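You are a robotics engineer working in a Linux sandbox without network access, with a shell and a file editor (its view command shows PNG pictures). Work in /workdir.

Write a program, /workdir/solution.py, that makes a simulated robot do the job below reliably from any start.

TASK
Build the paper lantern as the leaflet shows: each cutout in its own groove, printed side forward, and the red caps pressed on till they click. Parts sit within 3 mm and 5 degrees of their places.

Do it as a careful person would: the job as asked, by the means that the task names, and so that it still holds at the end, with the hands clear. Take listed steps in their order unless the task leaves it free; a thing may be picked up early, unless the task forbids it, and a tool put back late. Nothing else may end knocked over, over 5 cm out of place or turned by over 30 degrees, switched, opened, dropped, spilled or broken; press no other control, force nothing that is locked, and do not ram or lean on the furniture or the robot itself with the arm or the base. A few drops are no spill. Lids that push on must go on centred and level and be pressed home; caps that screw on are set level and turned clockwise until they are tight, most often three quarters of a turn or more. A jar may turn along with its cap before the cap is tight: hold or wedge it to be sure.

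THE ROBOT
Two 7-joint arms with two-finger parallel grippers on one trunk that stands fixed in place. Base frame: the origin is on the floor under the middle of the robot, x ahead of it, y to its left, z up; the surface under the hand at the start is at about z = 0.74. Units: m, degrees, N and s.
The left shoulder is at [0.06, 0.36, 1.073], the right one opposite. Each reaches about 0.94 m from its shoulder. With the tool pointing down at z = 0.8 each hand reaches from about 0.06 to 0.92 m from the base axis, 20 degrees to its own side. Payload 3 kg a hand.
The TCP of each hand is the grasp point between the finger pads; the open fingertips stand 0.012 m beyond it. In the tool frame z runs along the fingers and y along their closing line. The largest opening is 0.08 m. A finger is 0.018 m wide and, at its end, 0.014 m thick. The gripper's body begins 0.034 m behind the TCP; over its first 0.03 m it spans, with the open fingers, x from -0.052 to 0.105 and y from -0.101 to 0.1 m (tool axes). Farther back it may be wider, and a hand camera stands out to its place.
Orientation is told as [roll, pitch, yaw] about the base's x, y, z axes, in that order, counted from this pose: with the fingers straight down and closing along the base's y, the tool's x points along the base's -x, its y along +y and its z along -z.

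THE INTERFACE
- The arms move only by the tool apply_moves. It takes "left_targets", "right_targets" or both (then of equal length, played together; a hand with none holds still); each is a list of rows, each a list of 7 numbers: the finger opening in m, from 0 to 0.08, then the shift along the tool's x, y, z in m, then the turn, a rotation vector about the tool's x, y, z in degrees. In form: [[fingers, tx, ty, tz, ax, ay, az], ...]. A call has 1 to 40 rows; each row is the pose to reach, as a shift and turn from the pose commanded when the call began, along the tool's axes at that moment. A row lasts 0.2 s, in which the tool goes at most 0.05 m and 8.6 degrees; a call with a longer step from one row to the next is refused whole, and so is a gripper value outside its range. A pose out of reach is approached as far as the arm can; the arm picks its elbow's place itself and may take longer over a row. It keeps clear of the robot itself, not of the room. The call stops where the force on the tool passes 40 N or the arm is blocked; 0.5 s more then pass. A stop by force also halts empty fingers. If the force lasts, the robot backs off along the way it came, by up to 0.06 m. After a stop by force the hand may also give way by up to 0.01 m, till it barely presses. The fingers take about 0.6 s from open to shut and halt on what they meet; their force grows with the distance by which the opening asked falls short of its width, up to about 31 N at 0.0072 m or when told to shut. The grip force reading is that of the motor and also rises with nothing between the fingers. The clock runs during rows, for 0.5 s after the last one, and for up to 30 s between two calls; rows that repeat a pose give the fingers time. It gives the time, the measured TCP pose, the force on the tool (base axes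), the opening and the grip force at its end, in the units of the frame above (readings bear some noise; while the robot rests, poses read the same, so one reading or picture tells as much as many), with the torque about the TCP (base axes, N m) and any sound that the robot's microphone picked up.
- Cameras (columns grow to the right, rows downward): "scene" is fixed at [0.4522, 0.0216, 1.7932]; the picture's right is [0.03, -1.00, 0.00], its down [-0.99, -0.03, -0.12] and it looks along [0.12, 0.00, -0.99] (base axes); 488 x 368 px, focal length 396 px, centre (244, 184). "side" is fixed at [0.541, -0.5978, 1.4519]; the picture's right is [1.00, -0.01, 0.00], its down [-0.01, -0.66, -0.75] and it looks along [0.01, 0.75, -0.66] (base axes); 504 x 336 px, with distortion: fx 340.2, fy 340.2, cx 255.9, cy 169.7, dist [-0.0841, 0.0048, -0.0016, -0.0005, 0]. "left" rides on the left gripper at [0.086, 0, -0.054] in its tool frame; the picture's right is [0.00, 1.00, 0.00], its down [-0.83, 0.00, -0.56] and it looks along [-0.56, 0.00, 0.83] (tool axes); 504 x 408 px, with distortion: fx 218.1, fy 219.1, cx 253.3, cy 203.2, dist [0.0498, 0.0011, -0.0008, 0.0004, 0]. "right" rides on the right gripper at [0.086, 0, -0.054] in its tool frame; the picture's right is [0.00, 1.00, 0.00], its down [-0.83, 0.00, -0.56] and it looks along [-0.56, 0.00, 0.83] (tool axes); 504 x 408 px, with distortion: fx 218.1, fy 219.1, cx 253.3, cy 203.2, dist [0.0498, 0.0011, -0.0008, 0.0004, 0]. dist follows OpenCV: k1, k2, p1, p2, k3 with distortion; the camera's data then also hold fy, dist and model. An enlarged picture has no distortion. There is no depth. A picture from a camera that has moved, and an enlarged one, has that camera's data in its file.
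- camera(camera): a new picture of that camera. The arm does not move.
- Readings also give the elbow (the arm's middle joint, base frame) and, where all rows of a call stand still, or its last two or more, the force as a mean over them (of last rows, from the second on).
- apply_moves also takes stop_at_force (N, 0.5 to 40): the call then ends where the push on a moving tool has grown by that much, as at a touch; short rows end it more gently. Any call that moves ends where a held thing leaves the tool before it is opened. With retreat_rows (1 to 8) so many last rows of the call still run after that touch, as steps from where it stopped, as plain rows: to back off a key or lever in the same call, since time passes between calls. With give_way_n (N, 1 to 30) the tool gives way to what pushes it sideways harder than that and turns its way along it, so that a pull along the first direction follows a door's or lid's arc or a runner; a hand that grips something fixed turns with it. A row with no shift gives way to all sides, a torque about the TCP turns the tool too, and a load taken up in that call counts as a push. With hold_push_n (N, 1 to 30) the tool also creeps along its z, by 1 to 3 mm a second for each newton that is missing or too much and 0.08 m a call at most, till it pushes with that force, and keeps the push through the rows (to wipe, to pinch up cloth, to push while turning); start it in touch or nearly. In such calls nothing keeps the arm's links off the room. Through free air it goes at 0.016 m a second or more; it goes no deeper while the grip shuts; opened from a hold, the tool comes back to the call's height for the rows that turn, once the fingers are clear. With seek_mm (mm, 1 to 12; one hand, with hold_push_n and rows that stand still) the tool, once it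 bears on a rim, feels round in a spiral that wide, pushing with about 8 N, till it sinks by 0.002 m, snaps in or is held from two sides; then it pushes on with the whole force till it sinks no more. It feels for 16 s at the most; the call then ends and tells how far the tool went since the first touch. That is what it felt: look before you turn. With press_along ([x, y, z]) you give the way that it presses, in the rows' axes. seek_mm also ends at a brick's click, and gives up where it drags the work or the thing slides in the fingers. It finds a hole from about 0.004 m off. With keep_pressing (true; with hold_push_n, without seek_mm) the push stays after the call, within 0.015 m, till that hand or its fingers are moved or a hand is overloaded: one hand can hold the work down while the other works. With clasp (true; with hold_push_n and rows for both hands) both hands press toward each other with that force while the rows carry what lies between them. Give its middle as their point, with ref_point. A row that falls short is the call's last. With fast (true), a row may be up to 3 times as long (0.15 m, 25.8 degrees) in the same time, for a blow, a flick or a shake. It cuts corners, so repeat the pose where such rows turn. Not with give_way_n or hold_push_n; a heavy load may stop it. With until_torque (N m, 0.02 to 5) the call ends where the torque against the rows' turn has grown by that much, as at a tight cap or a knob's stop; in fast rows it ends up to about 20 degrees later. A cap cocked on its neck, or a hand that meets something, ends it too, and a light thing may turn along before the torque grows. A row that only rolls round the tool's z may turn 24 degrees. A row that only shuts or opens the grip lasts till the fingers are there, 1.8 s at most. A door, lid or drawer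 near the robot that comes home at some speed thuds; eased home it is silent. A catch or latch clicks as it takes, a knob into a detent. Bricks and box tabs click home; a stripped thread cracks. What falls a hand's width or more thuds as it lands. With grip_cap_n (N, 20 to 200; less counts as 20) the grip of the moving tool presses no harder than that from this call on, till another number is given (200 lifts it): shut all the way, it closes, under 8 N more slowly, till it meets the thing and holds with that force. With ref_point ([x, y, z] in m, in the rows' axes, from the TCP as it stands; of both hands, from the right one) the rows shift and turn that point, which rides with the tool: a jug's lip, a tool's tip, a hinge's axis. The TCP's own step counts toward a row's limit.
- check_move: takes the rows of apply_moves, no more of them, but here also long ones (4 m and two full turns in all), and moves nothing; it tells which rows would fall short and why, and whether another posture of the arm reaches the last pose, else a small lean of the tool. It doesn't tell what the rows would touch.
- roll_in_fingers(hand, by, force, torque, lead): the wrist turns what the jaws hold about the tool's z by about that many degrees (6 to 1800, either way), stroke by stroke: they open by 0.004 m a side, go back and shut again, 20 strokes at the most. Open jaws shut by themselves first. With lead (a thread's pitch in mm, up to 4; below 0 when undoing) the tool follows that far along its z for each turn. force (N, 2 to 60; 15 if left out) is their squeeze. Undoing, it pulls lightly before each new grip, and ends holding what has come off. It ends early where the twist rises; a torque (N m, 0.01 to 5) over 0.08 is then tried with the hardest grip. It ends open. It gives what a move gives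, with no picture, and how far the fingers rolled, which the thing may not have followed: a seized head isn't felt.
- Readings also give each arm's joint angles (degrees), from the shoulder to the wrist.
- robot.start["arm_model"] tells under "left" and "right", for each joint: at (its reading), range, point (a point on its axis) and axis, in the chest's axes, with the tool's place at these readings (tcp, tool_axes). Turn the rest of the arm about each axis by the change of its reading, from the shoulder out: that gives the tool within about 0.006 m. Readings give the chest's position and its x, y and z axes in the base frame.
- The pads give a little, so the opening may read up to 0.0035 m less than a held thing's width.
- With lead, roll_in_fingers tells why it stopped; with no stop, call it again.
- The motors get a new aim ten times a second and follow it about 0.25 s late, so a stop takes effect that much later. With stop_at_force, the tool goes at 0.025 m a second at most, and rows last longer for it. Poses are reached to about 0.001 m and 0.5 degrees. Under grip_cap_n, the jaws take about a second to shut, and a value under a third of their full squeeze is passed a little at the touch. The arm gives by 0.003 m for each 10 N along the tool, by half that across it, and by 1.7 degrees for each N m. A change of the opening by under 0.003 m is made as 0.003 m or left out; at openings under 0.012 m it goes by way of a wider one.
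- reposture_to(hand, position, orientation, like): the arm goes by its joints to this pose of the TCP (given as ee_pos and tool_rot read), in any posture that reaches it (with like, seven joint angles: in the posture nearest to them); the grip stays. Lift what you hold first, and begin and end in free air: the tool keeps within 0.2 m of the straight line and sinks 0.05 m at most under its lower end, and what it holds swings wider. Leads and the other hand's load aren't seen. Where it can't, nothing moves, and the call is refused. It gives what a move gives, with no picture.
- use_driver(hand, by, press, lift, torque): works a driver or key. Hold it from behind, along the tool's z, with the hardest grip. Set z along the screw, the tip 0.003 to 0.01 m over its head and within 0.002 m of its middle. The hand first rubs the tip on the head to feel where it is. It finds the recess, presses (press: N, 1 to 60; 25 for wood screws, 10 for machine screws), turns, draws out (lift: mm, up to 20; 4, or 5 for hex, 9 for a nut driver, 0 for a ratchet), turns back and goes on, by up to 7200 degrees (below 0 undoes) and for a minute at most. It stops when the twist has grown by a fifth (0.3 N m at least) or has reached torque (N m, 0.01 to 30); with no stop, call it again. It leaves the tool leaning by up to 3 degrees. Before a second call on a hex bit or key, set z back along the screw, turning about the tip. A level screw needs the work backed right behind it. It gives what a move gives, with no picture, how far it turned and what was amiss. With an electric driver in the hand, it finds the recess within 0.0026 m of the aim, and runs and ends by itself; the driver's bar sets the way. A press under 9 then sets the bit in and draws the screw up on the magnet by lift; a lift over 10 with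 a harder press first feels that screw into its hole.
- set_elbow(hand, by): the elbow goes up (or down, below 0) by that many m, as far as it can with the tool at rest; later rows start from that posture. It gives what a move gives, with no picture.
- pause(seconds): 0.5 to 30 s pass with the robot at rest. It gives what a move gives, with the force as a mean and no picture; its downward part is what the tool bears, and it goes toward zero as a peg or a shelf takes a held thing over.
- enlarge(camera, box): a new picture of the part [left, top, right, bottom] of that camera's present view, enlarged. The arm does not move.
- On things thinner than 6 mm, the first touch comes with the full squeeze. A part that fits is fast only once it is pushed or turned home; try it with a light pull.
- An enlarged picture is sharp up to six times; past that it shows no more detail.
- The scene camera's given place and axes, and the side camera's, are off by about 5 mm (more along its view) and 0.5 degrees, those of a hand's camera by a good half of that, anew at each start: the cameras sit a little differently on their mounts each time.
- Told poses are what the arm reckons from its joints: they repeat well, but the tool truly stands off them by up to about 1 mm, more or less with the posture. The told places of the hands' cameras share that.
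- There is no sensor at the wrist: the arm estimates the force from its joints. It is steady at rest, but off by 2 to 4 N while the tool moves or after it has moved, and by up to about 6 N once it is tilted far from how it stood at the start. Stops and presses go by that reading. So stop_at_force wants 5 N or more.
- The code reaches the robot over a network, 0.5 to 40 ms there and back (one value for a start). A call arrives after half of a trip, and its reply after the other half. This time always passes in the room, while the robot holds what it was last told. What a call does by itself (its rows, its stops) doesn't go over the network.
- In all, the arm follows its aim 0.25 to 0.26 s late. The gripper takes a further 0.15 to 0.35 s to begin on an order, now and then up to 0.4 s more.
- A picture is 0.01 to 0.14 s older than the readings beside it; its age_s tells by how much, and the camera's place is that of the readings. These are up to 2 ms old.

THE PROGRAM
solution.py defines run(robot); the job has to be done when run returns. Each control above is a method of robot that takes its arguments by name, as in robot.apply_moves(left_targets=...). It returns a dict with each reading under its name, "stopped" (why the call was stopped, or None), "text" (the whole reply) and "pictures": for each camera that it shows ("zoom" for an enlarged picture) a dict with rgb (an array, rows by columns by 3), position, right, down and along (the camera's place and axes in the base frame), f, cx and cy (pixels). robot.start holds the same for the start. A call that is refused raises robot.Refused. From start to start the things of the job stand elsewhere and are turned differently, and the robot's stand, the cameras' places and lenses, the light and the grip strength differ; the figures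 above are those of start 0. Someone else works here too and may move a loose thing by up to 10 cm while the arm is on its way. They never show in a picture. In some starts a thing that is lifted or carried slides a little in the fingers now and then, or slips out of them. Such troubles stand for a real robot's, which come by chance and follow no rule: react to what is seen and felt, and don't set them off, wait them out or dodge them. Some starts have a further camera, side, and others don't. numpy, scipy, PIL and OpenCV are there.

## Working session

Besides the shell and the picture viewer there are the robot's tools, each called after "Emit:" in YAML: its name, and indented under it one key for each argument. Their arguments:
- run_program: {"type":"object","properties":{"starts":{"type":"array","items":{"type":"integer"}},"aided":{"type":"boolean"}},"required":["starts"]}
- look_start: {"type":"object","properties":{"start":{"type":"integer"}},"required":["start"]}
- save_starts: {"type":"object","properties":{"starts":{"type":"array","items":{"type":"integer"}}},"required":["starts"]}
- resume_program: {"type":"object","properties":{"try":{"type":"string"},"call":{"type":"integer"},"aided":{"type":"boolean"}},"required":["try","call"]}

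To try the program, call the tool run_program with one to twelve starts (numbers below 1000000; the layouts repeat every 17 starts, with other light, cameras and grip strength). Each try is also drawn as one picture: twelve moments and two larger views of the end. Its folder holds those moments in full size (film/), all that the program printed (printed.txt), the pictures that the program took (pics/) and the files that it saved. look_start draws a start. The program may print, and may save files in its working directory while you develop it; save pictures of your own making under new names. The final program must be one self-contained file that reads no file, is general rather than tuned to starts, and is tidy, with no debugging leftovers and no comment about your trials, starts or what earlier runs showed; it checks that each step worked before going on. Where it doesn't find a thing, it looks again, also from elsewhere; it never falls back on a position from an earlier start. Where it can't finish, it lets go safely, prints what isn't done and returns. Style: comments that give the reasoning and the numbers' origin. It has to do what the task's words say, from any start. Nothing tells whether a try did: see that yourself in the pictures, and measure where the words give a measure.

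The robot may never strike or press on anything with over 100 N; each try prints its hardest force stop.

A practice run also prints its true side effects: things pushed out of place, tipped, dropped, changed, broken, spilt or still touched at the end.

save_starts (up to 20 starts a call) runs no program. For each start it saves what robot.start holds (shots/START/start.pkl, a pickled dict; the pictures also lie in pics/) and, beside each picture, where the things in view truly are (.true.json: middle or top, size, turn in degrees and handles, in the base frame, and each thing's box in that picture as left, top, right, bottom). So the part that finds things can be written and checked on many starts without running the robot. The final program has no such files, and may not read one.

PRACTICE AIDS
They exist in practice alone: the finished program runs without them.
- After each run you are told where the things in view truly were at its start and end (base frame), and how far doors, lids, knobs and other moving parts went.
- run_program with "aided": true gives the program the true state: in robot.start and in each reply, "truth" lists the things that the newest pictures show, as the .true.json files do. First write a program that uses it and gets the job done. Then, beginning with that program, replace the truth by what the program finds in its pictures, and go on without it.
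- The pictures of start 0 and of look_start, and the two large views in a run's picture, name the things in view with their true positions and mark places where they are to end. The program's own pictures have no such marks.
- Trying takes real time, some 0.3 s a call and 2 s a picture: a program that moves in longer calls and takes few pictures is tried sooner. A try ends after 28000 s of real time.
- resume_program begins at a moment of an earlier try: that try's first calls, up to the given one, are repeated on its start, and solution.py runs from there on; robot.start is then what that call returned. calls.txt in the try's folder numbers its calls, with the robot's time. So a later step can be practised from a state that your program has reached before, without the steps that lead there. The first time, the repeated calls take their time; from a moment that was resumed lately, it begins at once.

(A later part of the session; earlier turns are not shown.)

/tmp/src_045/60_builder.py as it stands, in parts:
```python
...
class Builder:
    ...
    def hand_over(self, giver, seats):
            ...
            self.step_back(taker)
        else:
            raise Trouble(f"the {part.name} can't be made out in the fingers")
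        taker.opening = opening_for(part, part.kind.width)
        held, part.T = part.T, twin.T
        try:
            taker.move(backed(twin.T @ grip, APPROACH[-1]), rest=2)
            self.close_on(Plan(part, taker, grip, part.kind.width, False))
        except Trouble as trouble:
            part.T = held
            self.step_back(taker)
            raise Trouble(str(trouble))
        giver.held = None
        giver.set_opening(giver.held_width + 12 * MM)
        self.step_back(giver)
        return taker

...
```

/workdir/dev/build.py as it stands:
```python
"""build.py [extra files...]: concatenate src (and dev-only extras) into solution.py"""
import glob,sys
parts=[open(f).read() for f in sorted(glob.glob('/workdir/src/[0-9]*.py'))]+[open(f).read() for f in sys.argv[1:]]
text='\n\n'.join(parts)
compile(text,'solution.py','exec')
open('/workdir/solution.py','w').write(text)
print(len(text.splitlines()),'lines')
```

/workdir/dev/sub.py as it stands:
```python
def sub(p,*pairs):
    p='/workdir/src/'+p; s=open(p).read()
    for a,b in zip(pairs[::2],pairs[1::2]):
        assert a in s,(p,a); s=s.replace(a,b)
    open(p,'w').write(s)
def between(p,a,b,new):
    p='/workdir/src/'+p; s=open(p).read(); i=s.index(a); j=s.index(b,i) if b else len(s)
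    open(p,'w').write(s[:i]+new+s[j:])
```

```bash
cd /workdir; for s in 189 194; do echo == $s; n=$(grep -n "fingers missed" runs/047_start$s/log.txt | head -1 | cut -d: -f1); sed -n "$((n-16)),$((n+1))p" runs/047_start$s/log.txt | cut -c1-190; sed -n "$((n+2)),\$p" runs/047_start$s/log.txt | grep -E "hunt|plan" | head -4 | cut -c1-190;  done
```

```text
== 189
305 494.0   fit [304, 305] frame 0.88/1214 moved [0.7 -0.4 -1.1][-0.2 -0.1 -0.0] at [571.9 65.9 746.4] 91.6 tilt 0.3
305 494.0   fit [304] roof 0.89/446 moved [0.0 0.1 -0.2][0.3 0.1 -0.0] at [571.3 65.7 865.1] 91.6 tilt 0.1
305 494.0 seated roof True cpu 0.6
305 494.0 plan cap right grasp [0.0 0.0 14.5] lean 0 width 18 odd False tool tilt 0 cpu 0.8
305 494.0 take 
306 498.3     apply r 13 [30.0 110.8 -379.9 128.4]  -> [659.3 -327.1 922.8] F [0.4 1.1 0.1] w 29.6 g 0 
307 498.3   fit [307] cap 1.00/34 moved [0.3 0.3 -0.1][-0.2 -0.2 0.0] at [658.8 -326.0 748.2] 0.0 tilt 0.2
308 504.1     apply r 6 [30.0 -0.0 -0.3 120.2] {'stop_at_force': 8.0} -> [658.9 -327.0 802.8] F [-0.7 -0.4 0.9] w 29.6 g 0 
309 504.1   fit [309] cap 1.00/56 moved [0.3 0.1 -0.3][-0.0 0.2 0.0] at [658.6 -325.9 747.8] 0.0 tilt 0.0
309 504.1   fit [307, 309] cap 1.00/92 moved [0.0 0.0 -0.1][-0.1 0.0 0.0] at [658.6 -325.9 747.8] 0.0 tilt 0.1
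309 504.1 close_on 
310 504.9     apply r 1 [30.0 -0.5 -0.2 15.3]  -> [659.3 -326.4 788.9] F [-0.5 -0.6 0.6] w 29.6 g 0 
311 506.9     apply r 3 [30.0 0.1 0.0 25.5] {'stop_at_force': 8.0} -> [659.0 -326.9 762.4] F [0.7 -0.1 0.4] w 29.6 g 0 
312 508.2     apply r 1 [0.0 0.0 0.0 0.0]  -> [658.9 -326.9 762.4] F [0.7 -0.1 0.4] w 0.0 g 30 
313 509.3     apply r 1 [30.0 0.0 0.0 0.0]  -> [659.0 -327.0 762.4] F [0.7 -0.1 0.5] w 30.0 g 0 
314 510.8     apply r 5 [30.0 -0.4 -0.1 -40.0]  -> [659.9 -326.2 802.5] F [-0.9 0.5 -2.2] w 30.0 g 0 
314 510.8 TROUBLE the fingers missed the cap
314 510.8 find_again cap 
321 520.9   hunt [317, 319, 321] cap [744 -318 758]3 [676 -327 733]40 [657 -326 758]14 cpu 4.7
327 534.3   hunt [323, 325, 327] cap [744 -317 758]1 [574 -17 882]0 [569 149 882]0 cpu 5.6
327 534.3 plan cap right grasp [0.0 0.0 14.5] lean 0 width 18 odd False tool tilt 1 cpu 0.6
349 575.6 plan cap left grasp [0.0 0.0 14.5] lean 0 width 18 odd False tool tilt 0 cpu 0.3
== 194
302 469.6   fit [301, 302] frame 0.74/908 moved [-0.2 -0.1 0.0][-0.0 -0.1 -0.1] at [573.2 14.8 746.1] 12.6 tilt 0.3
302 469.6   fit [301] cap 1.00/36 moved [0.5 0.1 -0.8][1.0 0.1 0.0] at [492.4 -3.4 871.1] 62.7 tilt 1.1
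302 469.6 seated cap True cpu 0.5
302 469.6 plan cap right grasp [0.0 0.0 14.5] lean 0 width 18 odd False tool tilt 1 cpu 0.2
302 469.6 take 
303 472.9     apply r 11 [30.0 243.3 -205.3 131.9]  -> [611.9 -315.5 922.8] F [-1.7 -2.1 1.7] w 29.9 g 0 
304 472.9   fit [304] cap 1.00/34 moved [0.2 -0.1 -0.1][0.1 0.2 0.0] at [610.7 -315.8 748.2] 0.0 tilt 0.5
305 478.7     apply r 5 [30.0 2.3 0.2 119.7] {'stop_at_force': 8.0} -> [611.1 -316.3 803.4] F [0.8 -0.8 0.5] w 29.9 g 0 
306 478.7   fit [306] cap 1.00/53 moved [0.4 0.4 -0.5][-0.1 0.3 -0.0] at [610.6 -315.9 747.7] 0.0 tilt 0.4
306 478.7   fit [304, 306] cap 1.00/88 moved [0.1 0.1 -0.1][-0.2 0.2 -0.0] at [610.7 -315.9 747.6] 0.0 tilt 0.2
306 478.7 close_on 
307 479.6     apply r 1 [30.0 -0.1 -0.2 15.3]  -> [611.6 -316.1 789.1] F [0.8 0.4 0.4] w 29.9 g 0 
308 481.5     apply r 3 [30.0 0.2 0.1 25.3] {'stop_at_force': 8.0} -> [611.5 -316.4 763.2] F [0.9 -0.5 1.7] w 29.9 g 0 
309 482.6     apply r 1 [0.0 0.0 0.0 0.0]  -> [611.4 -316.5 762.1] F [0.9 -0.5 2.1] w 0.0 g 35 
310 483.7     apply r 1 [30.0 0.0 0.0 0.0]  -> [611.4 -316.6 762.1] F [0.8 -0.5 2.1] w 30.1 g 0 
311 485.2     apply r 5 [30.0 0.0 0.3 -40.4]  -> [611.2 -316.1 803.8] F [0.1 -2.4 -1.6] w 30.1 g 0 
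311 485.2 TROUBLE the fingers missed the cap
311 485.2 find_again cap 
318 495.5   hunt [314, 316, 318] cap [694 -307 758]2 [607 -314 732]34 [654 32 882]0 cpu 4.2
324 508.5   hunt [320, 322, 324] cap [694 -307 758]1 [654 32 882]0 [611 -316 758]0 cpu 4.6
324 508.5 plan cap right grasp [0.0 0.0 14.5] lean 0 width 18 odd False tool tilt 0 cpu 0.1
```

```bash
cd /workdir; python - <<'EOF'
exec(open('dev/sub.py').read())
sub('src/60_builder.py',
'''        except Trouble as trouble:
            print(f"Stopping, since {trouble}. Not in place: {', '.join(name for name, _ in steps)}.")''',
'''        except Exception as error:    # an unforeseen one mustn't leave a part hanging in the fingers either
            print(f"Stopping ({type(error).__name__}: {error}). Not in place: {', '.join(name for name, _ in steps)}.")''')
EOF
diff -r src /tmp/src_045; awk 'length>120' src/*.py; python dev/build.py; python /tmp/unused.py; python -m py_compile solution.py && echo compiled; grep -n -E "open\(|pickle|import os|import time|truth|imwrite|\.save|print\(" solution.py; grep -n -i -E "#.*(start [0-9]|trial|tried|run |earlier|debug|todo)" solution.py; sed -n 18,32p solution.py; rm -rf /tmp/src_048; cp -r src /tmp/src_048; cp solution.py /tmp/solution_048.py
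```

```text
2342 lines
def run
nodoc __init__ 22
nodoc __init__ 14
compiled
1468:                print(f"A setback: {trouble}.")
2259:            print("A cap sits on its pin, but no click was heard under repeated firm pushes: it may not be fast.")
2309:                print(f"A setback: {trouble}.")
2329:            print("The lantern is built.")
2331:            print(f"Stopping, since {trouble}. Not in place: {', '.join(name for name, _ in steps)}.")
2338:                print(f"The {hand.side} hand isn't clear, since {trouble}.")
1750:        # Tilted toward the camera, a tealight's model may fit its bright top alone: so that is tried second.

import cv2
import numpy as np
from scipy import fft, ndimage
from scipy.optimize import linear_sum_assignment
from scipy.spatial.transform import Rotation


# ----------------------------------------------------------------------------------------------
# Poses: 4 x 4 matrices, metres and degrees
# ----------------------------------------------------------------------------------------------

MM = 0.001
UP = np.array([0.0, 0.0, 1.0])
FINGERS_DOWN = np.diag([-1.0, 1.0, -1.0])    # the tool's axes at roll = pitch = yaw = 0Traceback (most recent call last):
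  File "<stdin>", line 2, in <module>
  File "<string>", line 2, in sub
FileNotFoundError: [Errno 2] No such file or directory: '/workdir/src/src/60_builder.py'
```

```bash
cd /workdir; python - <<'EOF'
exec(open('dev/sub.py').read())
sub('60_builder.py',
'''        except Trouble as trouble:
            print(f"Stopping, since {trouble}. Not in place: {', '.join(name for name, _ in steps)}.")''',
'''        except Exception as error:    # an unforeseen one mustn't leave a part hanging in the fingers either
            print(f"Stopping ({type(error).__name__}: {error}). Not in place: {', '.join(name for name, _ in steps)}.")''')
EOF
diff -r src /tmp/src_045; awk 'length>120' src/*.py; python dev/build.py; python -m py_compile solution.py && echo compiled; rm -rf /tmp/src_048; cp -r src /tmp/src_048; cp solution.py /tmp/solution_048.py
cat > /tmp/check_end.py <<'EOF'
"""Check the true end state (pasted tool lines aren't saved, so read the run's files if they hold it)."""
import sys, glob, os
for d in sorted(glob.glob(f'/workdir/runs/{sys.argv[1]}_*'))[:1]:
    print(d, os.listdir(d))
EOF
python /tmp/check_end.py 047
```

```text
diff -r src/60_builder.py /tmp/src_045/60_builder.py
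399,400c399,400
<         except Exception as error:    # an unforeseen one mustn't leave a part hanging in the fingers either
<             print(f"Stopping ({type(error).__name__}: {error}). Not in place: {', '.join(name for name, _ in steps)}.")
---
>         except Trouble as trouble:
>             print(f"Stopping, since {trouble}. Not in place: {', '.join(name for name, _ in steps)}.")
2342 lines
compiled
/workdir/runs/047_start183 ['log.txt', 'film', 'calls.txt', 'solution.py', 'rec.pkl', 'printed.txt', 'pics', 'film.png']
```

Emit:
run_program:
  starts: [195,196,197,198,199,200,201,202,203,204,205,206]

```text
start 195: the program ran to its end; ended at 483 s after 319 calls; force stops 0; side effects: none; picture: runs/048_start195/film.png
truly, at the start (base frame, m): lantern frame middle [0.642, 0.12, 0.815], turned -90.0 degrees; gate cutout middle [0.735, -0.1, 0.806], turned -90.0 degrees; fir cutout middle [0.695, 0.34, 0.806], turned -90.0 degrees; village cutout middle [0.775, -0.1, 0.806], turned -90.0 degrees; forest cutout middle [0.775, 0.34, 0.806], turned -90.0 degrees; mountain cutout middle [0.695, -0.1, 0.806], turned -90.0 degrees; star cutout middle [0.737, 0.34, 0.806], turned -90.0 degrees; diffuser sheet middle [0.815, 0.34, 0.806], turned -90.0 degrees; roof frame middle [0.507, 0.363, 0.762], turned -15.0 degrees; battery tealight middle [0.59, -0.213, 0.767], turned 59.0 degrees; battery tealight middle [0.457, -0.003, 0.759], turned 157.0 degrees; pin cap middle [0.463, -0.063, 0.75], turned -67.0 degrees; pin cap middle [0.708, -0.227, 0.758], turned -160.0 degrees; project board middle [0.69, 0.12, 0.744], turned -90.0 degrees; card stand middle [0.755, 0.34, 0.764], turned -90.0 degrees; card stand middle [0.735, -0.1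, 0.764], turned -90.0 degrees
truly, at the end (base frame, m): lantern frame middle [0.642, 0.12, 0.815], turned -90.0 degrees; gate cutout middle [0.568, 0.12, 0.814], turned -90.0 degrees; fir cutout middle [0.583, 0.119, 0.814], turned -90.0 degrees; village cutout middle [0.598, 0.12, 0.814], turned -90.0 degrees; forest cutout middle [0.613, 0.121, 0.814], turned -90.0 degrees; mountain cutout middle [0.628, 0.12, 0.814], turned -90.0 degrees; star cutout middle [0.644, 0.12, 0.814], turned -90.0 degrees; diffuser sheet middle [0.659, 0.12, 0.814], turned -90.0 degrees; roof frame middle [0.614, 0.12, 0.882], turned -90.0 degrees; battery tealight middle [0.702, 0.078, 0.781], turned 89.0 degrees; battery tealight middle [0.702, 0.162, 0.781], turned 177.0 degrees; pin cap middle [0.613, 0.203, 0.883], turned -36.0 degrees; pin cap middle [0.613, 0.037, 0.883], turned -140.0 degrees; napkin middle [0.393, -0.619, 0.761], its own corners [[0.404, -0.574, 0.74], [0.447, -0.665, 0.747], [0.327, -0.732, 0.74], [0.28, -0.566, 0.74]], 35% lying open
The lantern is built.

start 196: the program ran to its end; ended at 500 s after 327 calls; force stops 0; side effects: none; picture: runs/048_start196/film.png
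truly, at the start (base frame, m): lantern frame middle [0.595, 0.12, 0.815], turned -19.0 degrees; gate cutout middle [0.735, -0.1, 0.806], turned -90.0 degrees; fir cutout middle [0.695, 0.34, 0.806], turned -90.0 degrees; village cutout middle [0.775, -0.1, 0.806], turned -90.0 degrees; forest cutout middle [0.775, 0.34, 0.806], turned -90.0 degrees; mountain cutout middle [0.695, -0.1, 0.806], turned -90.0 degrees; star cutout middle [0.737, 0.34, 0.806], turned -90.0 degrees; diffuser sheet middle [0.815, 0.34, 0.806], turned -90.0 degrees; roof frame middle [0.502, 0.377, 0.761], turned -75.0 degrees; battery tealight middle [0.573, -0.029, 0.767], turned 112.0 degrees; battery tealight middle [0.392, -0.001, 0.759], turned 44.0 degrees; pin cap middle [0.442, -0.101, 0.75], turned 163.0 degrees; pin cap middle [0.676, -0.2, 0.758], turned -173.0 degrees; card stand middle [0.735, -0.1, 0.764], turned -90.0 degrees; project board middle [0.69, 0.12, 0.744], turned -90.0 degrees; card stand middle [0.755, 0.34, 0.764], turned -90.0 degrees
truly, at the end (base frame, m): lantern frame middle [0.595, 0.12, 0.815], turned -19.0 degrees; gate cutout middle [0.571, 0.05, 0.814], turned -20.0 degrees; fir cutout middle [0.575, 0.064, 0.814], turned -19.0 degrees; village cutout middle [0.581, 0.078, 0.814], turned -19.0 degrees; forest cutout middle [0.585, 0.093, 0.814], turned -19.0 degrees; mountain cutout middle [0.59, 0.107, 0.814], turned -19.0 degrees; star cutout middle [0.595, 0.121, 0.814], turned -19.0 degrees; diffuser sheet middle [0.6, 0.135, 0.814], turned -19.0 degrees; roof frame middle [0.584, 0.093, 0.882], turned 161.0 degrees; battery tealight middle [0.575, 0.191, 0.781], turned -177.0 degrees; battery tealight middle [0.654, 0.163, 0.781], turned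 -175.0 degrees; pin cap middle [0.664, 0.065, 0.883], turned -168.0 degrees; pin cap middle [0.507, 0.12, 0.883], turned -143.0 degrees
The lantern is built.

start 197: the program ran to its end; ended at 613 s after 370 calls; force stops 0; side effects: none; picture: runs/048_start197/film.png
truly, at the start (base frame, m): lantern frame middle [0.692, 0.12, 0.815], turned -90.0 degrees; gate cutout middle [0.785, -0.1, 0.806], turned -90.0 degrees; fir cutout middle [0.745, 0.34, 0.806], turned -90.0 degrees; village cutout middle [0.825, -0.1, 0.806], turned -90.0 degrees; forest cutout middle [0.825, 0.34, 0.806], turned -90.0 degrees; mountain cutout middle [0.745, -0.1, 0.806], turned -90.0 degrees; star cutout middle [0.787, 0.34, 0.806], turned -90.0 degrees; diffuser sheet middle [0.865, 0.34, 0.806], turned -90.0 degrees; roof frame middle [0.566, 0.349, 0.762], turned -154.0 degrees; battery tealight middle [0.472, -0.048, 0.759], turned -124.0 degrees; battery tealight middle [0.64, -0.069, 0.767], turned 146.0 degrees; pin cap middle [0.476, -0.182, 0.75], turned -9.0 degrees; pin cap middle [0.736, -0.268, 0.758], turned -101.0 degrees; card stand middle [0.785, -0.1, 0.764], turned -90.0 degrees
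truly, at the end (base frame, m): lantern frame middle [0.692, 0.12, 0.815], turned -90.0 degrees; gate cutout middle [0.618, 0.12, 0.814], turned -90.0 degrees; fir cutout middle [0.633, 0.121, 0.814], turned -90.0 degrees; village cutout middle [0.649, 0.12, 0.814], turned -90.0 degrees; forest cutout middle [0.664, 0.121, 0.814], turned -90.0 degrees; mountain cutout middle [0.678, 0.12, 0.814], turned -90.0 degrees; star cutout middle [0.693, 0.12, 0.814], turned -90.0 degrees; diffuser sheet middle [0.708, 0.12, 0.814], turned -90.0 degrees; roof frame middle [0.663, 0.12, 0.882], turned -90.0 degrees; battery tealight middle [0.752, 0.162, 0.781], turned -105.0 degrees; battery tealight middle [0.751, 0.078, 0.781], turned 16.0 degrees; pin cap middle [0.663, 0.203, 0.883], turned 31.0 degrees; pin cap middle [0.663, 0.037, 0.883], turned -73.0 degrees; napkin middle [0.443, -0.619, 0.761], its own corners [[0.453, -0.575, 0.74], [0.496, -0.665, 0.747], [0.377, -0.732, 0.74], [0.33, -0.566, 0.74]], 35% lying open
A setback: the tealight slipped out of the fingers.
A setback: the roof isn't where it was.
The lantern is built.

start 198: the program ran to its end; ended at 535 s after 328 calls; force stops 0; side effects: none; picture: runs/048_start198/film.png
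truly, at the start (base frame, m): lantern frame middle [0.545, 0.254, 0.815], turned 103.0 degrees; gate cutout middle [0.742, -0.05, 0.806], turned -90.0 degrees; fir cutout middle [0.703, 0.39, 0.806], turned -90.0 degrees; village cutout middle [0.782, -0.05, 0.806], turned -90.0 degrees; forest cutout middle [0.783, 0.39, 0.806], turned -90.0 degrees; mountain cutout middle [0.702, -0.05, 0.806], turned -90.0 degrees; star cutout middle [0.745, 0.39, 0.806], turned -90.0 degrees; diffuser sheet middle [0.823, 0.39, 0.806], turned -90.0 degrees; roof frame middle [0.56, 0.459, 0.763], turned 15.0 degrees; battery tealight middle [0.59, 0.052, 0.767], turned 167.0 degrees; battery tealight middle [0.561, -0.018, 0.767], turned 10.0 degrees; pin cap middle [0.561, -0.067, 0.758], turned 12.0 degrees; pin cap middle [0.746, -0.151, 0.758], turned 21.0 degrees; card stand middle [0.742, -0.05, 0.764], turned -90.0 degrees; card stand middle [0.763, 0.39, 0.764], turned -90.0 degrees
truly, at the end (base frame, m): lantern frame middle [0.546, 0.255, 0.815], turned 103.0 degrees; gate cutout middle [0.618, 0.272, 0.814], turned 103.0 degrees; fir cutout middle [0.603, 0.268, 0.814], turned 103.0 degrees; village cutout middle [0.589, 0.265, 0.814], turned 103.0 degrees; forest cutout middle [0.574, 0.262, 0.814], turned 103.0 degrees; mountain cutout middle [0.559, 0.258, 0.814], turned 103.0 degrees; star cutout middle [0.545, 0.255, 0.814], turned 103.0 degrees; diffuser sheet middle [0.53, 0.251, 0.814], turned 103.0 degrees; roof frame middle [0.574, 0.26, 0.882], turned 103.0 degrees; battery tealight middle [0.478, 0.283, 0.781], turned -99.0 degrees; battery tealight middle [0.498, 0.201, 0.781], turned 33.0 degrees; pin cap middle [0.555, 0.342, 0.883], turned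 56.0 degrees; pin cap middle [0.593, 0.18, 0.883], turned 44.0 degrees; napkin middle [0.393, -0.569, 0.761], its own corners [[0.404, -0.524, 0.74], [0.447, -0.615, 0.747], [0.327, -0.682, 0.74], [0.28, -0.516, 0.74]], 35% lying open
The lantern is built.

start 199: the program ran to its end; ended at 500 s after 337 calls; force stops 0; side effects: none; picture: runs/048_start199/film.png
truly, at the start (base frame, m): lantern frame middle [0.642, 0.17, 0.815], turned -90.0 degrees; gate cutout middle [0.735, -0.05, 0.806], turned -90.0 degrees; fir cutout middle [0.695, 0.39, 0.806], turned -90.0 degrees; village cutout middle [0.775, -0.05, 0.806], turned -90.0 degrees; forest cutout middle [0.775, 0.39, 0.806], turned -90.0 degrees; mountain cutout middle [0.695, -0.05, 0.806], turned -90.0 degrees; star cutout middle [0.737, 0.39, 0.806], turned -90.0 degrees; diffuser sheet middle [0.815, 0.39, 0.806], turned -90.0 degrees; roof frame middle [0.552, 0.435, 0.763], turned -105.0 degrees; battery tealight middle [0.62, -0.004, 0.767], turned -54.0 degrees; battery tealight middle [0.539, -0.052, 0.767], turned 58.0 degrees; pin cap middle [0.444, -0.027, 0.75], turned -49.0 degrees; pin cap middle [0.696, -0.189, 0.758], turned -145.0 degrees; card stand middle [0.755, 0.39, 0.764], turned -90.0 degrees; card stand middle [0.735, -0.05, 0.764], turned -90.0 degrees; project board middle [0.69, 0.17, 0.744], turned -90.0 degrees
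truly, at the end (base frame, m): lantern frame middle [0.642, 0.17, 0.815], turned -90.0 degrees; gate cutout middle [0.568, 0.17, 0.814], turned -90.0 degrees; fir cutout middle [0.583, 0.169, 0.814], turned -90.0 degrees; village cutout middle [0.598, 0.17, 0.814], turned -90.0 degrees; forest cutout middle [0.613, 0.171, 0.814], turned -90.0 degrees; mountain cutout middle [0.629, 0.171, 0.814], turned -90.0 degrees; star cutout middle [0.644, 0.17, 0.814], turned -90.0 degrees; diffuser sheet middle [0.658, 0.17, 0.814], turned -90.0 degrees; roof frame middle [0.614, 0.17, 0.882], turned -90.0 degrees; battery tealight middle [0.702, 0.128, 0.781], turned 176.0 degrees; battery tealight middle [0.701, 0.213, 0.781], turned 68.0 degrees; pin cap middle [0.613, 0.253, 0.883], turned -18.0 degrees; pin cap middle [0.613, 0.087, 0.883], turned -125.0 degrees; napkin middle [0.393, -0.569, 0.761], its own corners [[0.403, -0.525, 0.74], [0.446, -0.615, 0.747], [0.327, -0.682, 0.74], [0.28, -0.516, 0.74]], 35% lying open
The lantern is built.

start 200: the program ran to its end; ended at 515 s after 326 calls; force stops 0; side effects: none; picture: runs/048_start200/film.png
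truly, at the start (base frame, m): lantern frame middle [0.596, 0.118, 0.815], turned 167.0 degrees; gate cutout middle [0.785, -0.15, 0.806], turned -90.0 degrees; fir cutout middle [0.745, 0.29, 0.806], turned -90.0 degrees; village cutout middle [0.825, -0.15, 0.806], turned -90.0 degrees; forest cutout middle [0.825, 0.29, 0.806], turned -90.0 degrees; mountain cutout middle [0.745, -0.15, 0.806], turned -90.0 degrees; star cutout middle [0.787, 0.29, 0.806], turned -90.0 degrees; diffuser sheet middle [0.865, 0.29, 0.806], turned -90.0 degrees; roof frame middle [0.563, 0.349, 0.762], turned 136.0 degrees; battery tealight middle [0.515, -0.152, 0.759], turned -104.0 degrees; battery tealight middle [0.611, -0.268, 0.767], turned -17.0 degrees; pin cap middle [0.609, -0.07, 0.758], turned -9.0 degrees; pin cap middle [0.796, -0.294, 0.758], turned 148.0 degrees; card stand middle [0.785, -0.15, 0.764], turned -90.0 degrees; card stand middle [0.805, 0.29, 0.764], turned -90.0 degrees; project board middle [0.74, 0.07, 0.744], turned -90.0 degrees
truly, at the end (base frame, m): lantern frame middle [0.596, 0.118, 0.815], turned 167.0 degrees; gate cutout middle [0.613, 0.191, 0.814], turned 167.0 degrees; fir cutout middle [0.61, 0.175, 0.814], turned 167.0 degrees; village cutout middle [0.605, 0.161, 0.814], turned 167.0 degrees; forest cutout middle [0.603, 0.146, 0.814], turned 167.0 degrees; mountain cutout middle [0.599, 0.132, 0.814], turned 167.0 degrees; star cutout middle [0.596, 0.117, 0.814], turned 167.0 degrees; diffuser sheet middle [0.592, 0.103, 0.814], turned 167.0 degrees; roof frame middle [0.602, 0.146, 0.882], turned -13.0 degrees; battery tealight middle [0.542, 0.07, 0.781], turned -107.0 degrees; battery tealight middle [0.624, 0.052, 0.781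], turned -60.0 degrees; pin cap middle [0.683, 0.128, 0.883], turned 7.0 degrees; pin cap middle [0.522, 0.165, 0.883], turned -165.0 degrees; napkin middle [0.443, -0.669, 0.761], its own corners [[0.453, -0.625, 0.74], [0.496, -0.715, 0.747], [0.377, -0.782, 0.74], [0.33, -0.616, 0.74]], 35% lying open
The lantern is built.

start 201: the program ran to its end; ended at 506 s after 336 calls; force stops 0; side effects: none; picture: runs/048_start201/film.png
truly, at the start (base frame, m): lantern frame middle [0.642, 0.068, 0.815], turned -89.0 degrees; gate cutout middle [0.737, -0.151, 0.806], turned -89.0 degrees; fir cutout middle [0.692, 0.288, 0.806], turned -89.0 degrees; village cutout middle [0.777, -0.151, 0.806], turned -89.0 degrees; forest cutout middle [0.772, 0.289, 0.806], turned -89.0 degrees; mountain cutout middle [0.697, -0.152, 0.806], turned -89.0 degrees; star cutout middle [0.734, 0.289, 0.806], turned -89.0 degrees; diffuser sheet middle [0.812, 0.289, 0.806], turned -89.0 degrees; roof frame middle [0.519, 0.303, 0.762], turned -175.0 degrees; battery tealight middle [0.559, -0.086, 0.767], turned -83.0 degrees; battery tealight middle [0.454, -0.172, 0.759], turned 151.0 degrees; pin cap middle [0.536, -0.171, 0.758], turned -111.0 degrees; pin cap middle [0.692, -0.301, 0.758], turned -95.0 degrees; project board middle [0.69, 0.068, 0.744], turned -89.0 degrees; card stand middle [0.737, -0.151, 0.764], turned -89.0 degrees; card stand middle [0.752, 0.289, 0.764], turned -89.0 degrees
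truly, at the end (base frame, m): lantern frame middle [0.642, 0.067, 0.815], turned -89.0 degrees; gate cutout middle [0.568, 0.066, 0.814], turned -90.0 degrees; fir cutout middle [0.583, 0.067, 0.814], turned -89.0 degrees; village cutout middle [0.598, 0.068, 0.814], turned -90.0 degrees; forest cutout middle [0.613, 0.067, 0.814], turned -90.0 degrees; mountain cutout middle [0.628, 0.067, 0.814], turned -89.0 degrees; star cutout middle [0.643, 0.067, 0.814], turned -89.0 degrees; diffuser sheet middle [0.658, 0.068, 0.814], turned -89.0 degrees; roof frame middle [0.613, 0.067, 0.882], turned 91.0 degrees; battery tealight middle [0.7, 0.111, 0.781], turned -102.0 degrees; battery tealight middle [0.702, 0.027, 0.781], turned 172.0 degrees; pin cap middle [0.614, -0.016, 0.883], turned -100.0 degrees; pin cap middle [0.612, 0.15, 0.883], turned -56.0 degrees
A setback: the village slipped out of the fingers.
The lantern is built.

start 202: the program ran to its end; ended at 487 s after 324 calls; force stops 0; side effects: none; picture: runs/048_start202/film.png
truly, at the start (base frame, m): lantern frame middle [0.642, 0.12, 0.815], turned -90.0 degrees; gate cutout middle [0.735, -0.1, 0.806], turned -90.0 degrees; fir cutout middle [0.695, 0.34, 0.806], turned -90.0 degrees; village cutout middle [0.775, -0.1, 0.806], turned -90.0 degrees; forest cutout middle [0.775, 0.34, 0.806], turned -90.0 degrees; mountain cutout middle [0.695, -0.1, 0.806], turned -90.0 degrees; star cutout middle [0.737, 0.34, 0.806], turned -90.0 degrees; diffuser sheet middle [0.815, 0.34, 0.806], turned -90.0 degrees; roof frame middle [0.546, 0.39, 0.763], turned -116.0 degrees; battery tealight middle [0.607, -0.09, 0.767], turned -102.0 degrees; battery tealight middle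 [0.516, -0.167, 0.764], turned 28.0 degrees; pin cap middle [0.517, -0.098, 0.75], turned 105.0 degrees; pin cap middle [0.727, -0.213, 0.758], turned 143.0 degrees; card stand middle [0.755, 0.34, 0.764], turned -90.0 degrees; card stand middle [0.735, -0.1, 0.764], turned -90.0 degrees; project board middle [0.69, 0.12, 0.744], turned -90.0 degrees
truly, at the end (base frame, m): lantern frame middle [0.642, 0.12, 0.815], turned -90.0 degrees; gate cutout middle [0.568, 0.121, 0.814], turned -90.0 degrees; fir cutout middle [0.583, 0.121, 0.814], turned -90.0 degrees; village cutout middle [0.598, 0.121, 0.814], turned -90.0 degrees; forest cutout middle [0.614, 0.12, 0.814], turned -90.0 degrees; mountain cutout middle [0.628, 0.121, 0.814], turned -90.0 degrees; star cutout middle [0.643, 0.12, 0.814], turned -90.0 degrees; diffuser sheet middle [0.659, 0.121, 0.814], turned -90.0 degrees; roof frame middle [0.614, 0.12, 0.882], turned -90.0 degrees; battery tealight middle [0.702, 0.078, 0.781], turned 138.0 degrees; battery tealight middle [0.701, 0.162, 0.781], turned 77.0 degrees; pin cap middle [0.613, 0.203, 0.883], turned 136.0 degrees; pin cap middle [0.613, 0.037, 0.883], turned 162.0 degrees; napkin middle [0.393, -0.619, 0.761], its own corners [[0.404, -0.574, 0.74], [0.447, -0.665, 0.747], [0.327, -0.732, 0.74], [0.28, -0.566, 0.74]], 35% lying open
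The lantern is built.

start 203: the program ran to its end; ended at 540 s after 341 calls; force stops 0; side effects: none; picture: runs/048_start203/film.png
truly, at the start (base frame, m): lantern frame middle [0.579, 0.107, 0.815], turned -86.0 degrees; gate cutout middle [0.735, -0.1, 0.806], turned -90.0 degrees; fir cutout middle [0.695, 0.34, 0.806], turned -90.0 degrees; village cutout middle [0.775, -0.1, 0.806], turned -90.0 degrees; forest cutout middle [0.775, 0.34, 0.806], turned -90.0 degrees; mountain cutout middle [0.695, -0.1, 0.806], turned -90.0 degrees; star cutout middle [0.737, 0.34, 0.806], turned -90.0 degrees; diffuser sheet middle [0.815, 0.34, 0.806], turned -90.0 degrees; roof frame middle [0.547, 0.341, 0.763], turned 118.0 degrees; battery tealight middle [0.534, -0.08, 0.767], turned -97.0 degrees; battery tealight middle [0.467, -0.205, 0.759], turned -82.0 degrees; pin cap middle [0.548, -0.034, 0.758], turned 32.0 degrees; pin cap middle [0.652, -0.233, 0.758], turned -149.0 degrees; card stand middle [0.755, 0.34, 0.764], turned -90.0 degrees; project board middle [0.69, 0.12, 0.744], turned -90.0 degrees; card stand middle [0.735, -0.1, 0.764], turned -90.0 degrees
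truly, at the end (base frame, m): lantern frame middle [0.579, 0.108, 0.815], turned -86.0 degrees; gate cutout middle [0.505, 0.103, 0.814], turned -86.0 degrees; fir cutout middle [0.52, 0.104, 0.814], turned -86.0 degrees; village cutout middle [0.535, 0.104, 0.814], turned -86.0 degrees; forest cutout middle [0.551, 0.106, 0.814], turned -86.0 degrees; mountain cutout middle [0.565, 0.107, 0.814], turned -86.0 degrees; star cutout middle [0.581, 0.107, 0.814], turned -86.0 degrees; diffuser sheet middle [0.595, 0.108, 0.814], turned -86.0 degrees; roof frame middle [0.551, 0.106, 0.882], turned 94.0 degrees; battery tealight middle [0.641, 0.071, 0.781], turned -103.0 degrees; battery tealight middle [0.635, 0.153, 0.781], turned -57.0 degrees; pin cap middle [0.556, 0.023, 0.883], turned 16.0 degrees; pin cap middle [0.544, 0.188, 0.883], turned -114.0 degrees; napkin middle [0.393, -0.619, 0.761], its own corners [[0.403, -0.575, 0.74], [0.446, -0.665, 0.747], [0.327, -0.732, 0.74], [0.28, -0.566, 0.74]], 35% lying open
A setback: the tealight slipped out of the fingers.
The lantern is built.

start 204: the program ran to its end; ended at 513 s after 334 calls; force stops 0; side effects: none; picture: runs/048_start204/film.png
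truly, at the start (base frame, m): lantern frame middle [0.642, 0.12, 0.815], turned -90.0 degrees; gate cutout middle [0.735, -0.1, 0.806], turned -90.0 degrees; fir cutout middle [0.695, 0.34, 0.806], turned -90.0 degrees; village cutout middle [0.775, -0.1, 0.806], turned -90.0 degrees; forest cutout middle [0.775, 0.34, 0.806], turned -90.0 degrees; mountain cutout middle [0.695, -0.1, 0.806], turned -90.0 degrees; star cutout middle [0.737, 0.34, 0.806], turned -90.0 degrees; diffuser sheet middle [0.815, 0.34, 0.806], turned -90.0 degrees; roof frame middle [0.534, 0.344, 0.763], turned 159.0 degrees; battery tealight middle [0.537, -0.193, 0.767], turned -117.0 degrees; battery tealight middle [0.6, -0.16, 0.767], turned 60.0 degrees; pin cap middle [0.549, -0.063, 0.758], turned -24.0 degrees; pin cap middle [0.699, -0.225, 0.758], turned 92.0 degrees; card stand middle [0.735, -0.1, 0.764], turned -90.0 degrees; project board middle [0.69, 0.12, 0.744], turned -90.0 degrees; card stand middle [0.755, 0.34, 0.764], turned -90.0 degrees
truly, at the end (base frame, m): lantern frame middle [0.642, 0.12, 0.815], turned -90.0 degrees; gate cutout middle [0.568, 0.119, 0.814], turned -90.0 degrees; fir cutout middle [0.583, 0.121, 0.814], turned -90.0 degrees; village cutout middle [0.598, 0.12, 0.814], turned -90.0 degrees; forest cutout middle [0.613, 0.121, 0.814], turned -90.0 degrees; mountain cutout middle [0.629, 0.12, 0.814], turned -90.0 degrees; star cutout middle [0.644, 0.12, 0.814], turned -90.0 degrees; diffuser sheet middle [0.658, 0.12, 0.814], turned -90.0 degrees; roof frame middle [0.614, 0.119, 0.882], turned -90.0 degrees; battery tealight middle [0.701, 0.162, 0.781], turned -107.0 degrees; battery tealight middle [0.701, 0.077, 0.781], turned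 -30.0 degrees; pin cap middle [0.613, 0.203, 0.883], turned -14.0 degrees; pin cap middle [0.613, 0.037, 0.883], turned 123.0 degrees; napkin middle [0.393, -0.619, 0.761], its own corners [[0.403, -0.575, 0.74], [0.446, -0.665, 0.747], [0.327, -0.732, 0.74], [0.28, -0.566, 0.74]], 35% lying open
A setback: the cap isn't where it was.
The lantern is built.

start 205: the program ran to its end; ended at 551 s after 367 calls; force stops 0; side effects: none; picture: runs/048_start205/film.png
truly, at the start (base frame, m): lantern frame middle [0.595, 0.012, 0.815], turned -17.0 degrees; gate cutout middle [0.73, -0.201, 0.806], turned -90.0 degrees; fir cutout middle [0.691, 0.239, 0.806], turned -90.0 degrees; village cutout middle [0.77, -0.201, 0.806], turned -90.0 degrees; forest cutout middle [0.771, 0.239, 0.806], turned -90.0 degrees; mountain cutout middle [0.69, -0.201, 0.806], turned -90.0 degrees; star cutout middle [0.733, 0.239, 0.806], turned -90.0 degrees; diffuser sheet middle [0.811, 0.239, 0.806], turned -90.0 degrees; roof frame middle [0.543, 0.32, 0.763], turned -88.0 degrees; battery tealight middle [0.532, -0.236, 0.767], turned -143.0 degrees; battery tealight middle [0.527, -0.322, 0.767], turned 3.0 degrees; pin cap middle [0.6, -0.265, 0.758], turned -164.0 degrees; pin cap middle [0.648, -0.261, 0.758], turned -103.0 degrees; card stand middle [0.751, 0.239, 0.764], turned -90.0 degrees; project board middle [0.686, 0.019, 0.744], turned -90.0 degrees; leaflet middle [0.969, 0.014, 0.873], turned -91.0 degrees
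truly, at the end (base frame, m): lantern frame middle [0.595, 0.012, 0.815], turned -17.0 degrees; gate cutout middle [0.573, -0.059, 0.814], turned -17.0 degrees; fir cutout middle [0.578, -0.044, 0.814], turned -17.0 degrees; village cutout middle [0.583, -0.031, 0.814], turned -17.0 degrees; forest cutout middle [0.586, -0.016, 0.814], turned -17.0 degrees; mountain cutout middle [0.591, -0.002, 0.814], turned -17.0 degrees; star cutout middle [0.596, 0.013, 0.814], turned -17.0 degrees; diffuser sheet middle [0.6, 0.027, 0.814], turned -17.0 degrees; roof frame middle [0.587, -0.016, 0.882], turned 163.0 degrees; battery tealight middle [0.653, 0.057, 0.781], turned -100.0 degrees; battery tealight middle [0.572, 0.081, 0.781], turned 56.0 degrees; pin cap middle [0.508, 0.008, 0.883], turned -129.0 degrees; pin cap middle [0.666, -0.04, 0.883], turned -87.0 degrees
A setback: the forest caught 80 mm short of its seat.
A setback: the village caught 80 mm short of its seat.
A setback: the cap isn't where it was.
The lantern is built.

start 206: the program ran to its end; ended at 529 s after 340 calls; force stops 0; side effects: none; picture: runs/048_start206/film.png
truly, at the start (base frame, m): lantern frame middle [0.543, 0.064, 0.815], turned 92.0 degrees; gate cutout middle [0.735, -0.2, 0.806], turned -90.0 degrees; fir cutout middle [0.695, 0.24, 0.806], turned -90.0 degrees; village cutout middle [0.775, -0.2, 0.806], turned -90.0 degrees; forest cutout middle [0.775, 0.24, 0.806], turned -90.0 degrees; mountain cutout middle [0.695, -0.2, 0.806], turned -90.0 degrees; star cutout middle [0.737, 0.24, 0.806], turned -90.0 degrees; diffuser sheet middle [0.815, 0.24, 0.806], turned -90.0 degrees; roof frame middle [0.532, 0.287, 0.763], turned -3.0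 degrees; battery tealight middle [0.41, -0.123, 0.759], turned -51.0 degrees; battery tealight middle [0.395, -0.23, 0.759], turned 116.0 degrees; pin cap middle [0.578, -0.151, 0.758], turned 81.0 degrees; pin cap middle [0.659, -0.327, 0.758], turned -2.0 degrees; project board middle [0.69, 0.02, 0.744], turned -90.0 degrees; card stand middle [0.755, 0.24, 0.764], turned -90.0 degrees; card stand middle [0.735, -0.2, 0.764], turned -90.0 degrees
truly, at the end (base frame, m): lantern frame middle [0.543, 0.064, 0.815], turned 92.0 degrees; gate cutout middle [0.617, 0.067, 0.814], turned 92.0 degrees; fir cutout middle [0.602, 0.065, 0.814], turned 92.0 degrees; village cutout middle [0.587, 0.065, 0.814], turned 92.0 degrees; forest cutout middle [0.572, 0.065, 0.814], turned 92.0 degrees; mountain cutout middle [0.557, 0.064, 0.814], turned 92.0 degrees; star cutout middle [0.542, 0.065, 0.814], turned 92.0 degrees; diffuser sheet middle [0.528, 0.063, 0.814], turned 92.0 degrees; roof frame middle [0.571, 0.064, 0.882], turned 92.0 degrees; battery tealight middle [0.486, 0.021, 0.781], turned -20.0 degrees; battery tealight middle [0.484, 0.104, 0.781], turned 128.0 degrees; pin cap middle [0.57, 0.148, 0.883], turned 77.0 degrees; pin cap middle [0.575, -0.018, 0.883], turned 28.0 degrees
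The lantern is built.
```

```bash
cd /workdir; cmp solution.py runs/048_start206/solution.py && echo "same file as run"; grep -i -m2 -E "snap|click|thud" runs/048_start197/calls.txt | cut -c1-250; for d in runs/048_*; do echo "$d snaps: $(grep -c -i -E 'snap|click' $d/calls.txt) thuds: $(grep -c -i thud $d/calls.txt)"; done; head -5 runs/048_start197/calls.txt | cut -c1-200
```

```text
same file as run
runs/048_start195 snaps: 0 thuds: 0
runs/048_start196 snaps: 0 thuds: 0
runs/048_start197 snaps: 0 thuds: 0
runs/048_start198 snaps: 0 thuds: 0
runs/048_start199 snaps: 0 thuds: 0
runs/048_start200 snaps: 0 thuds: 0
runs/048_start201 snaps: 0 thuds: 0
runs/048_start202 snaps: 0 thuds: 0
runs/048_start203 snaps: 0 thuds: 0
runs/048_start204 snaps: 0 thuds: 0
runs/048_start205 snaps: 0 thuds: 0
runs/048_start206 snaps: 0 thuds: 0
1 1.7 s reposture_to
2 3.5 s apply_moves
3 3.5 s enlarge
4 6.2 s reposture_to
5 8.7 s apply_moves
```

View /workdir/runs/048_start205/film.png

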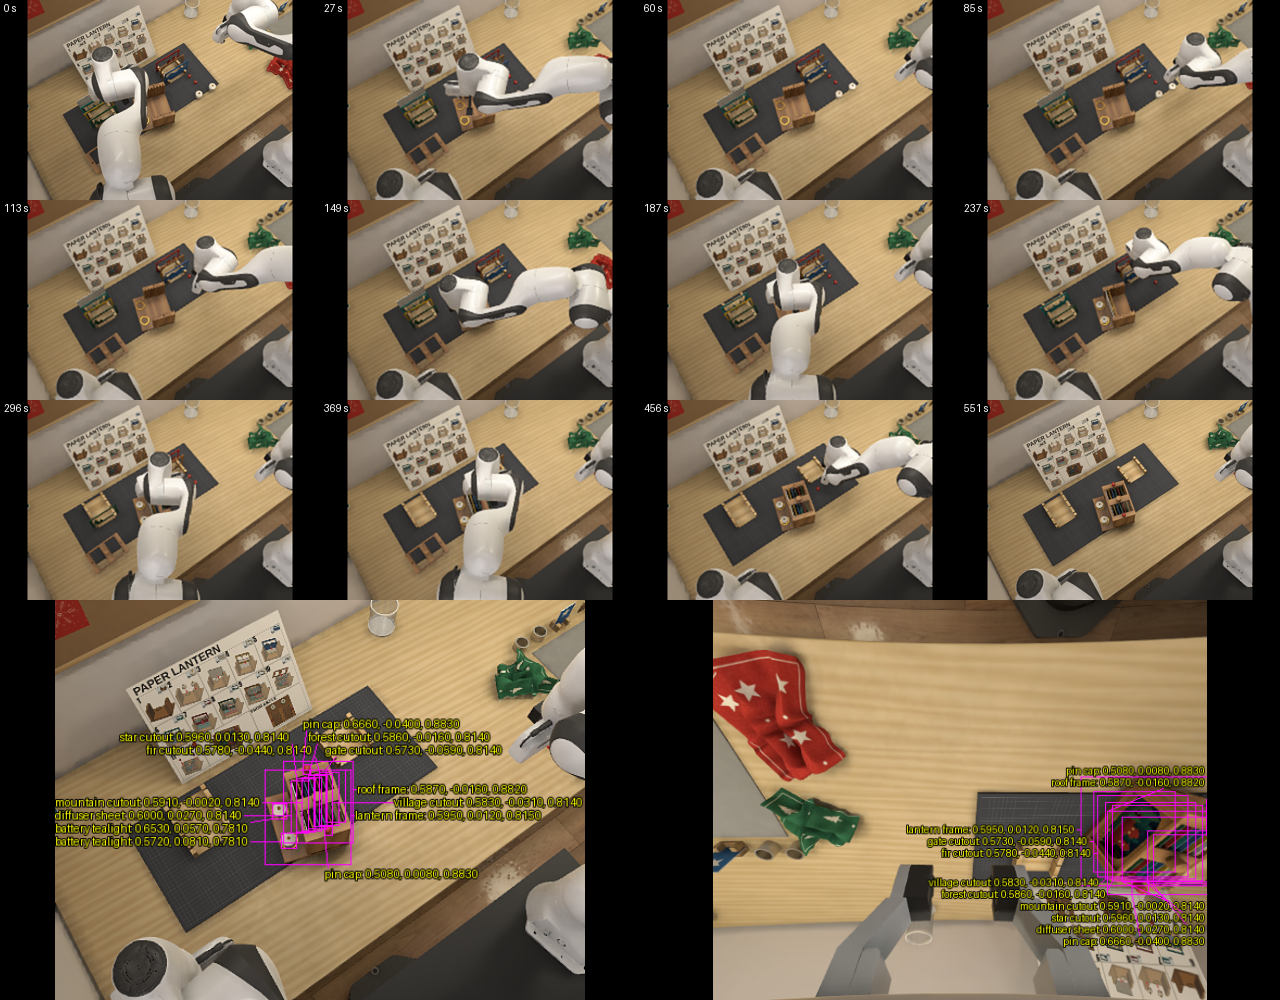

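```bash
cd /workdir; for r in 045 046 047; do for d in runs/${r}_*; do printf "%s:%s " "${d##*start}" "$(grep -c -i -E 'heard:.*(snap|click)' $d/log.txt)"; done; echo; done; echo "no-click warnings in 048: $(cat runs/048_*/printed.txt | grep -c -i 'click')"
```

```text
159:2 160:2 161:2 162:2 163:2 164:2 165:2 166:2 167:2 168:2 169:2 170:2 
171:2 172:2 173:2 174:2 175:2 176:2 177:2 178:2 179:2 180:2 181:2 182:2 
183:2 184:2 185:2 186:2 187:2 188:2 189:2 190:2 191:2 192:2 193:2 194:2 
no-click warnings in 048: 0
```

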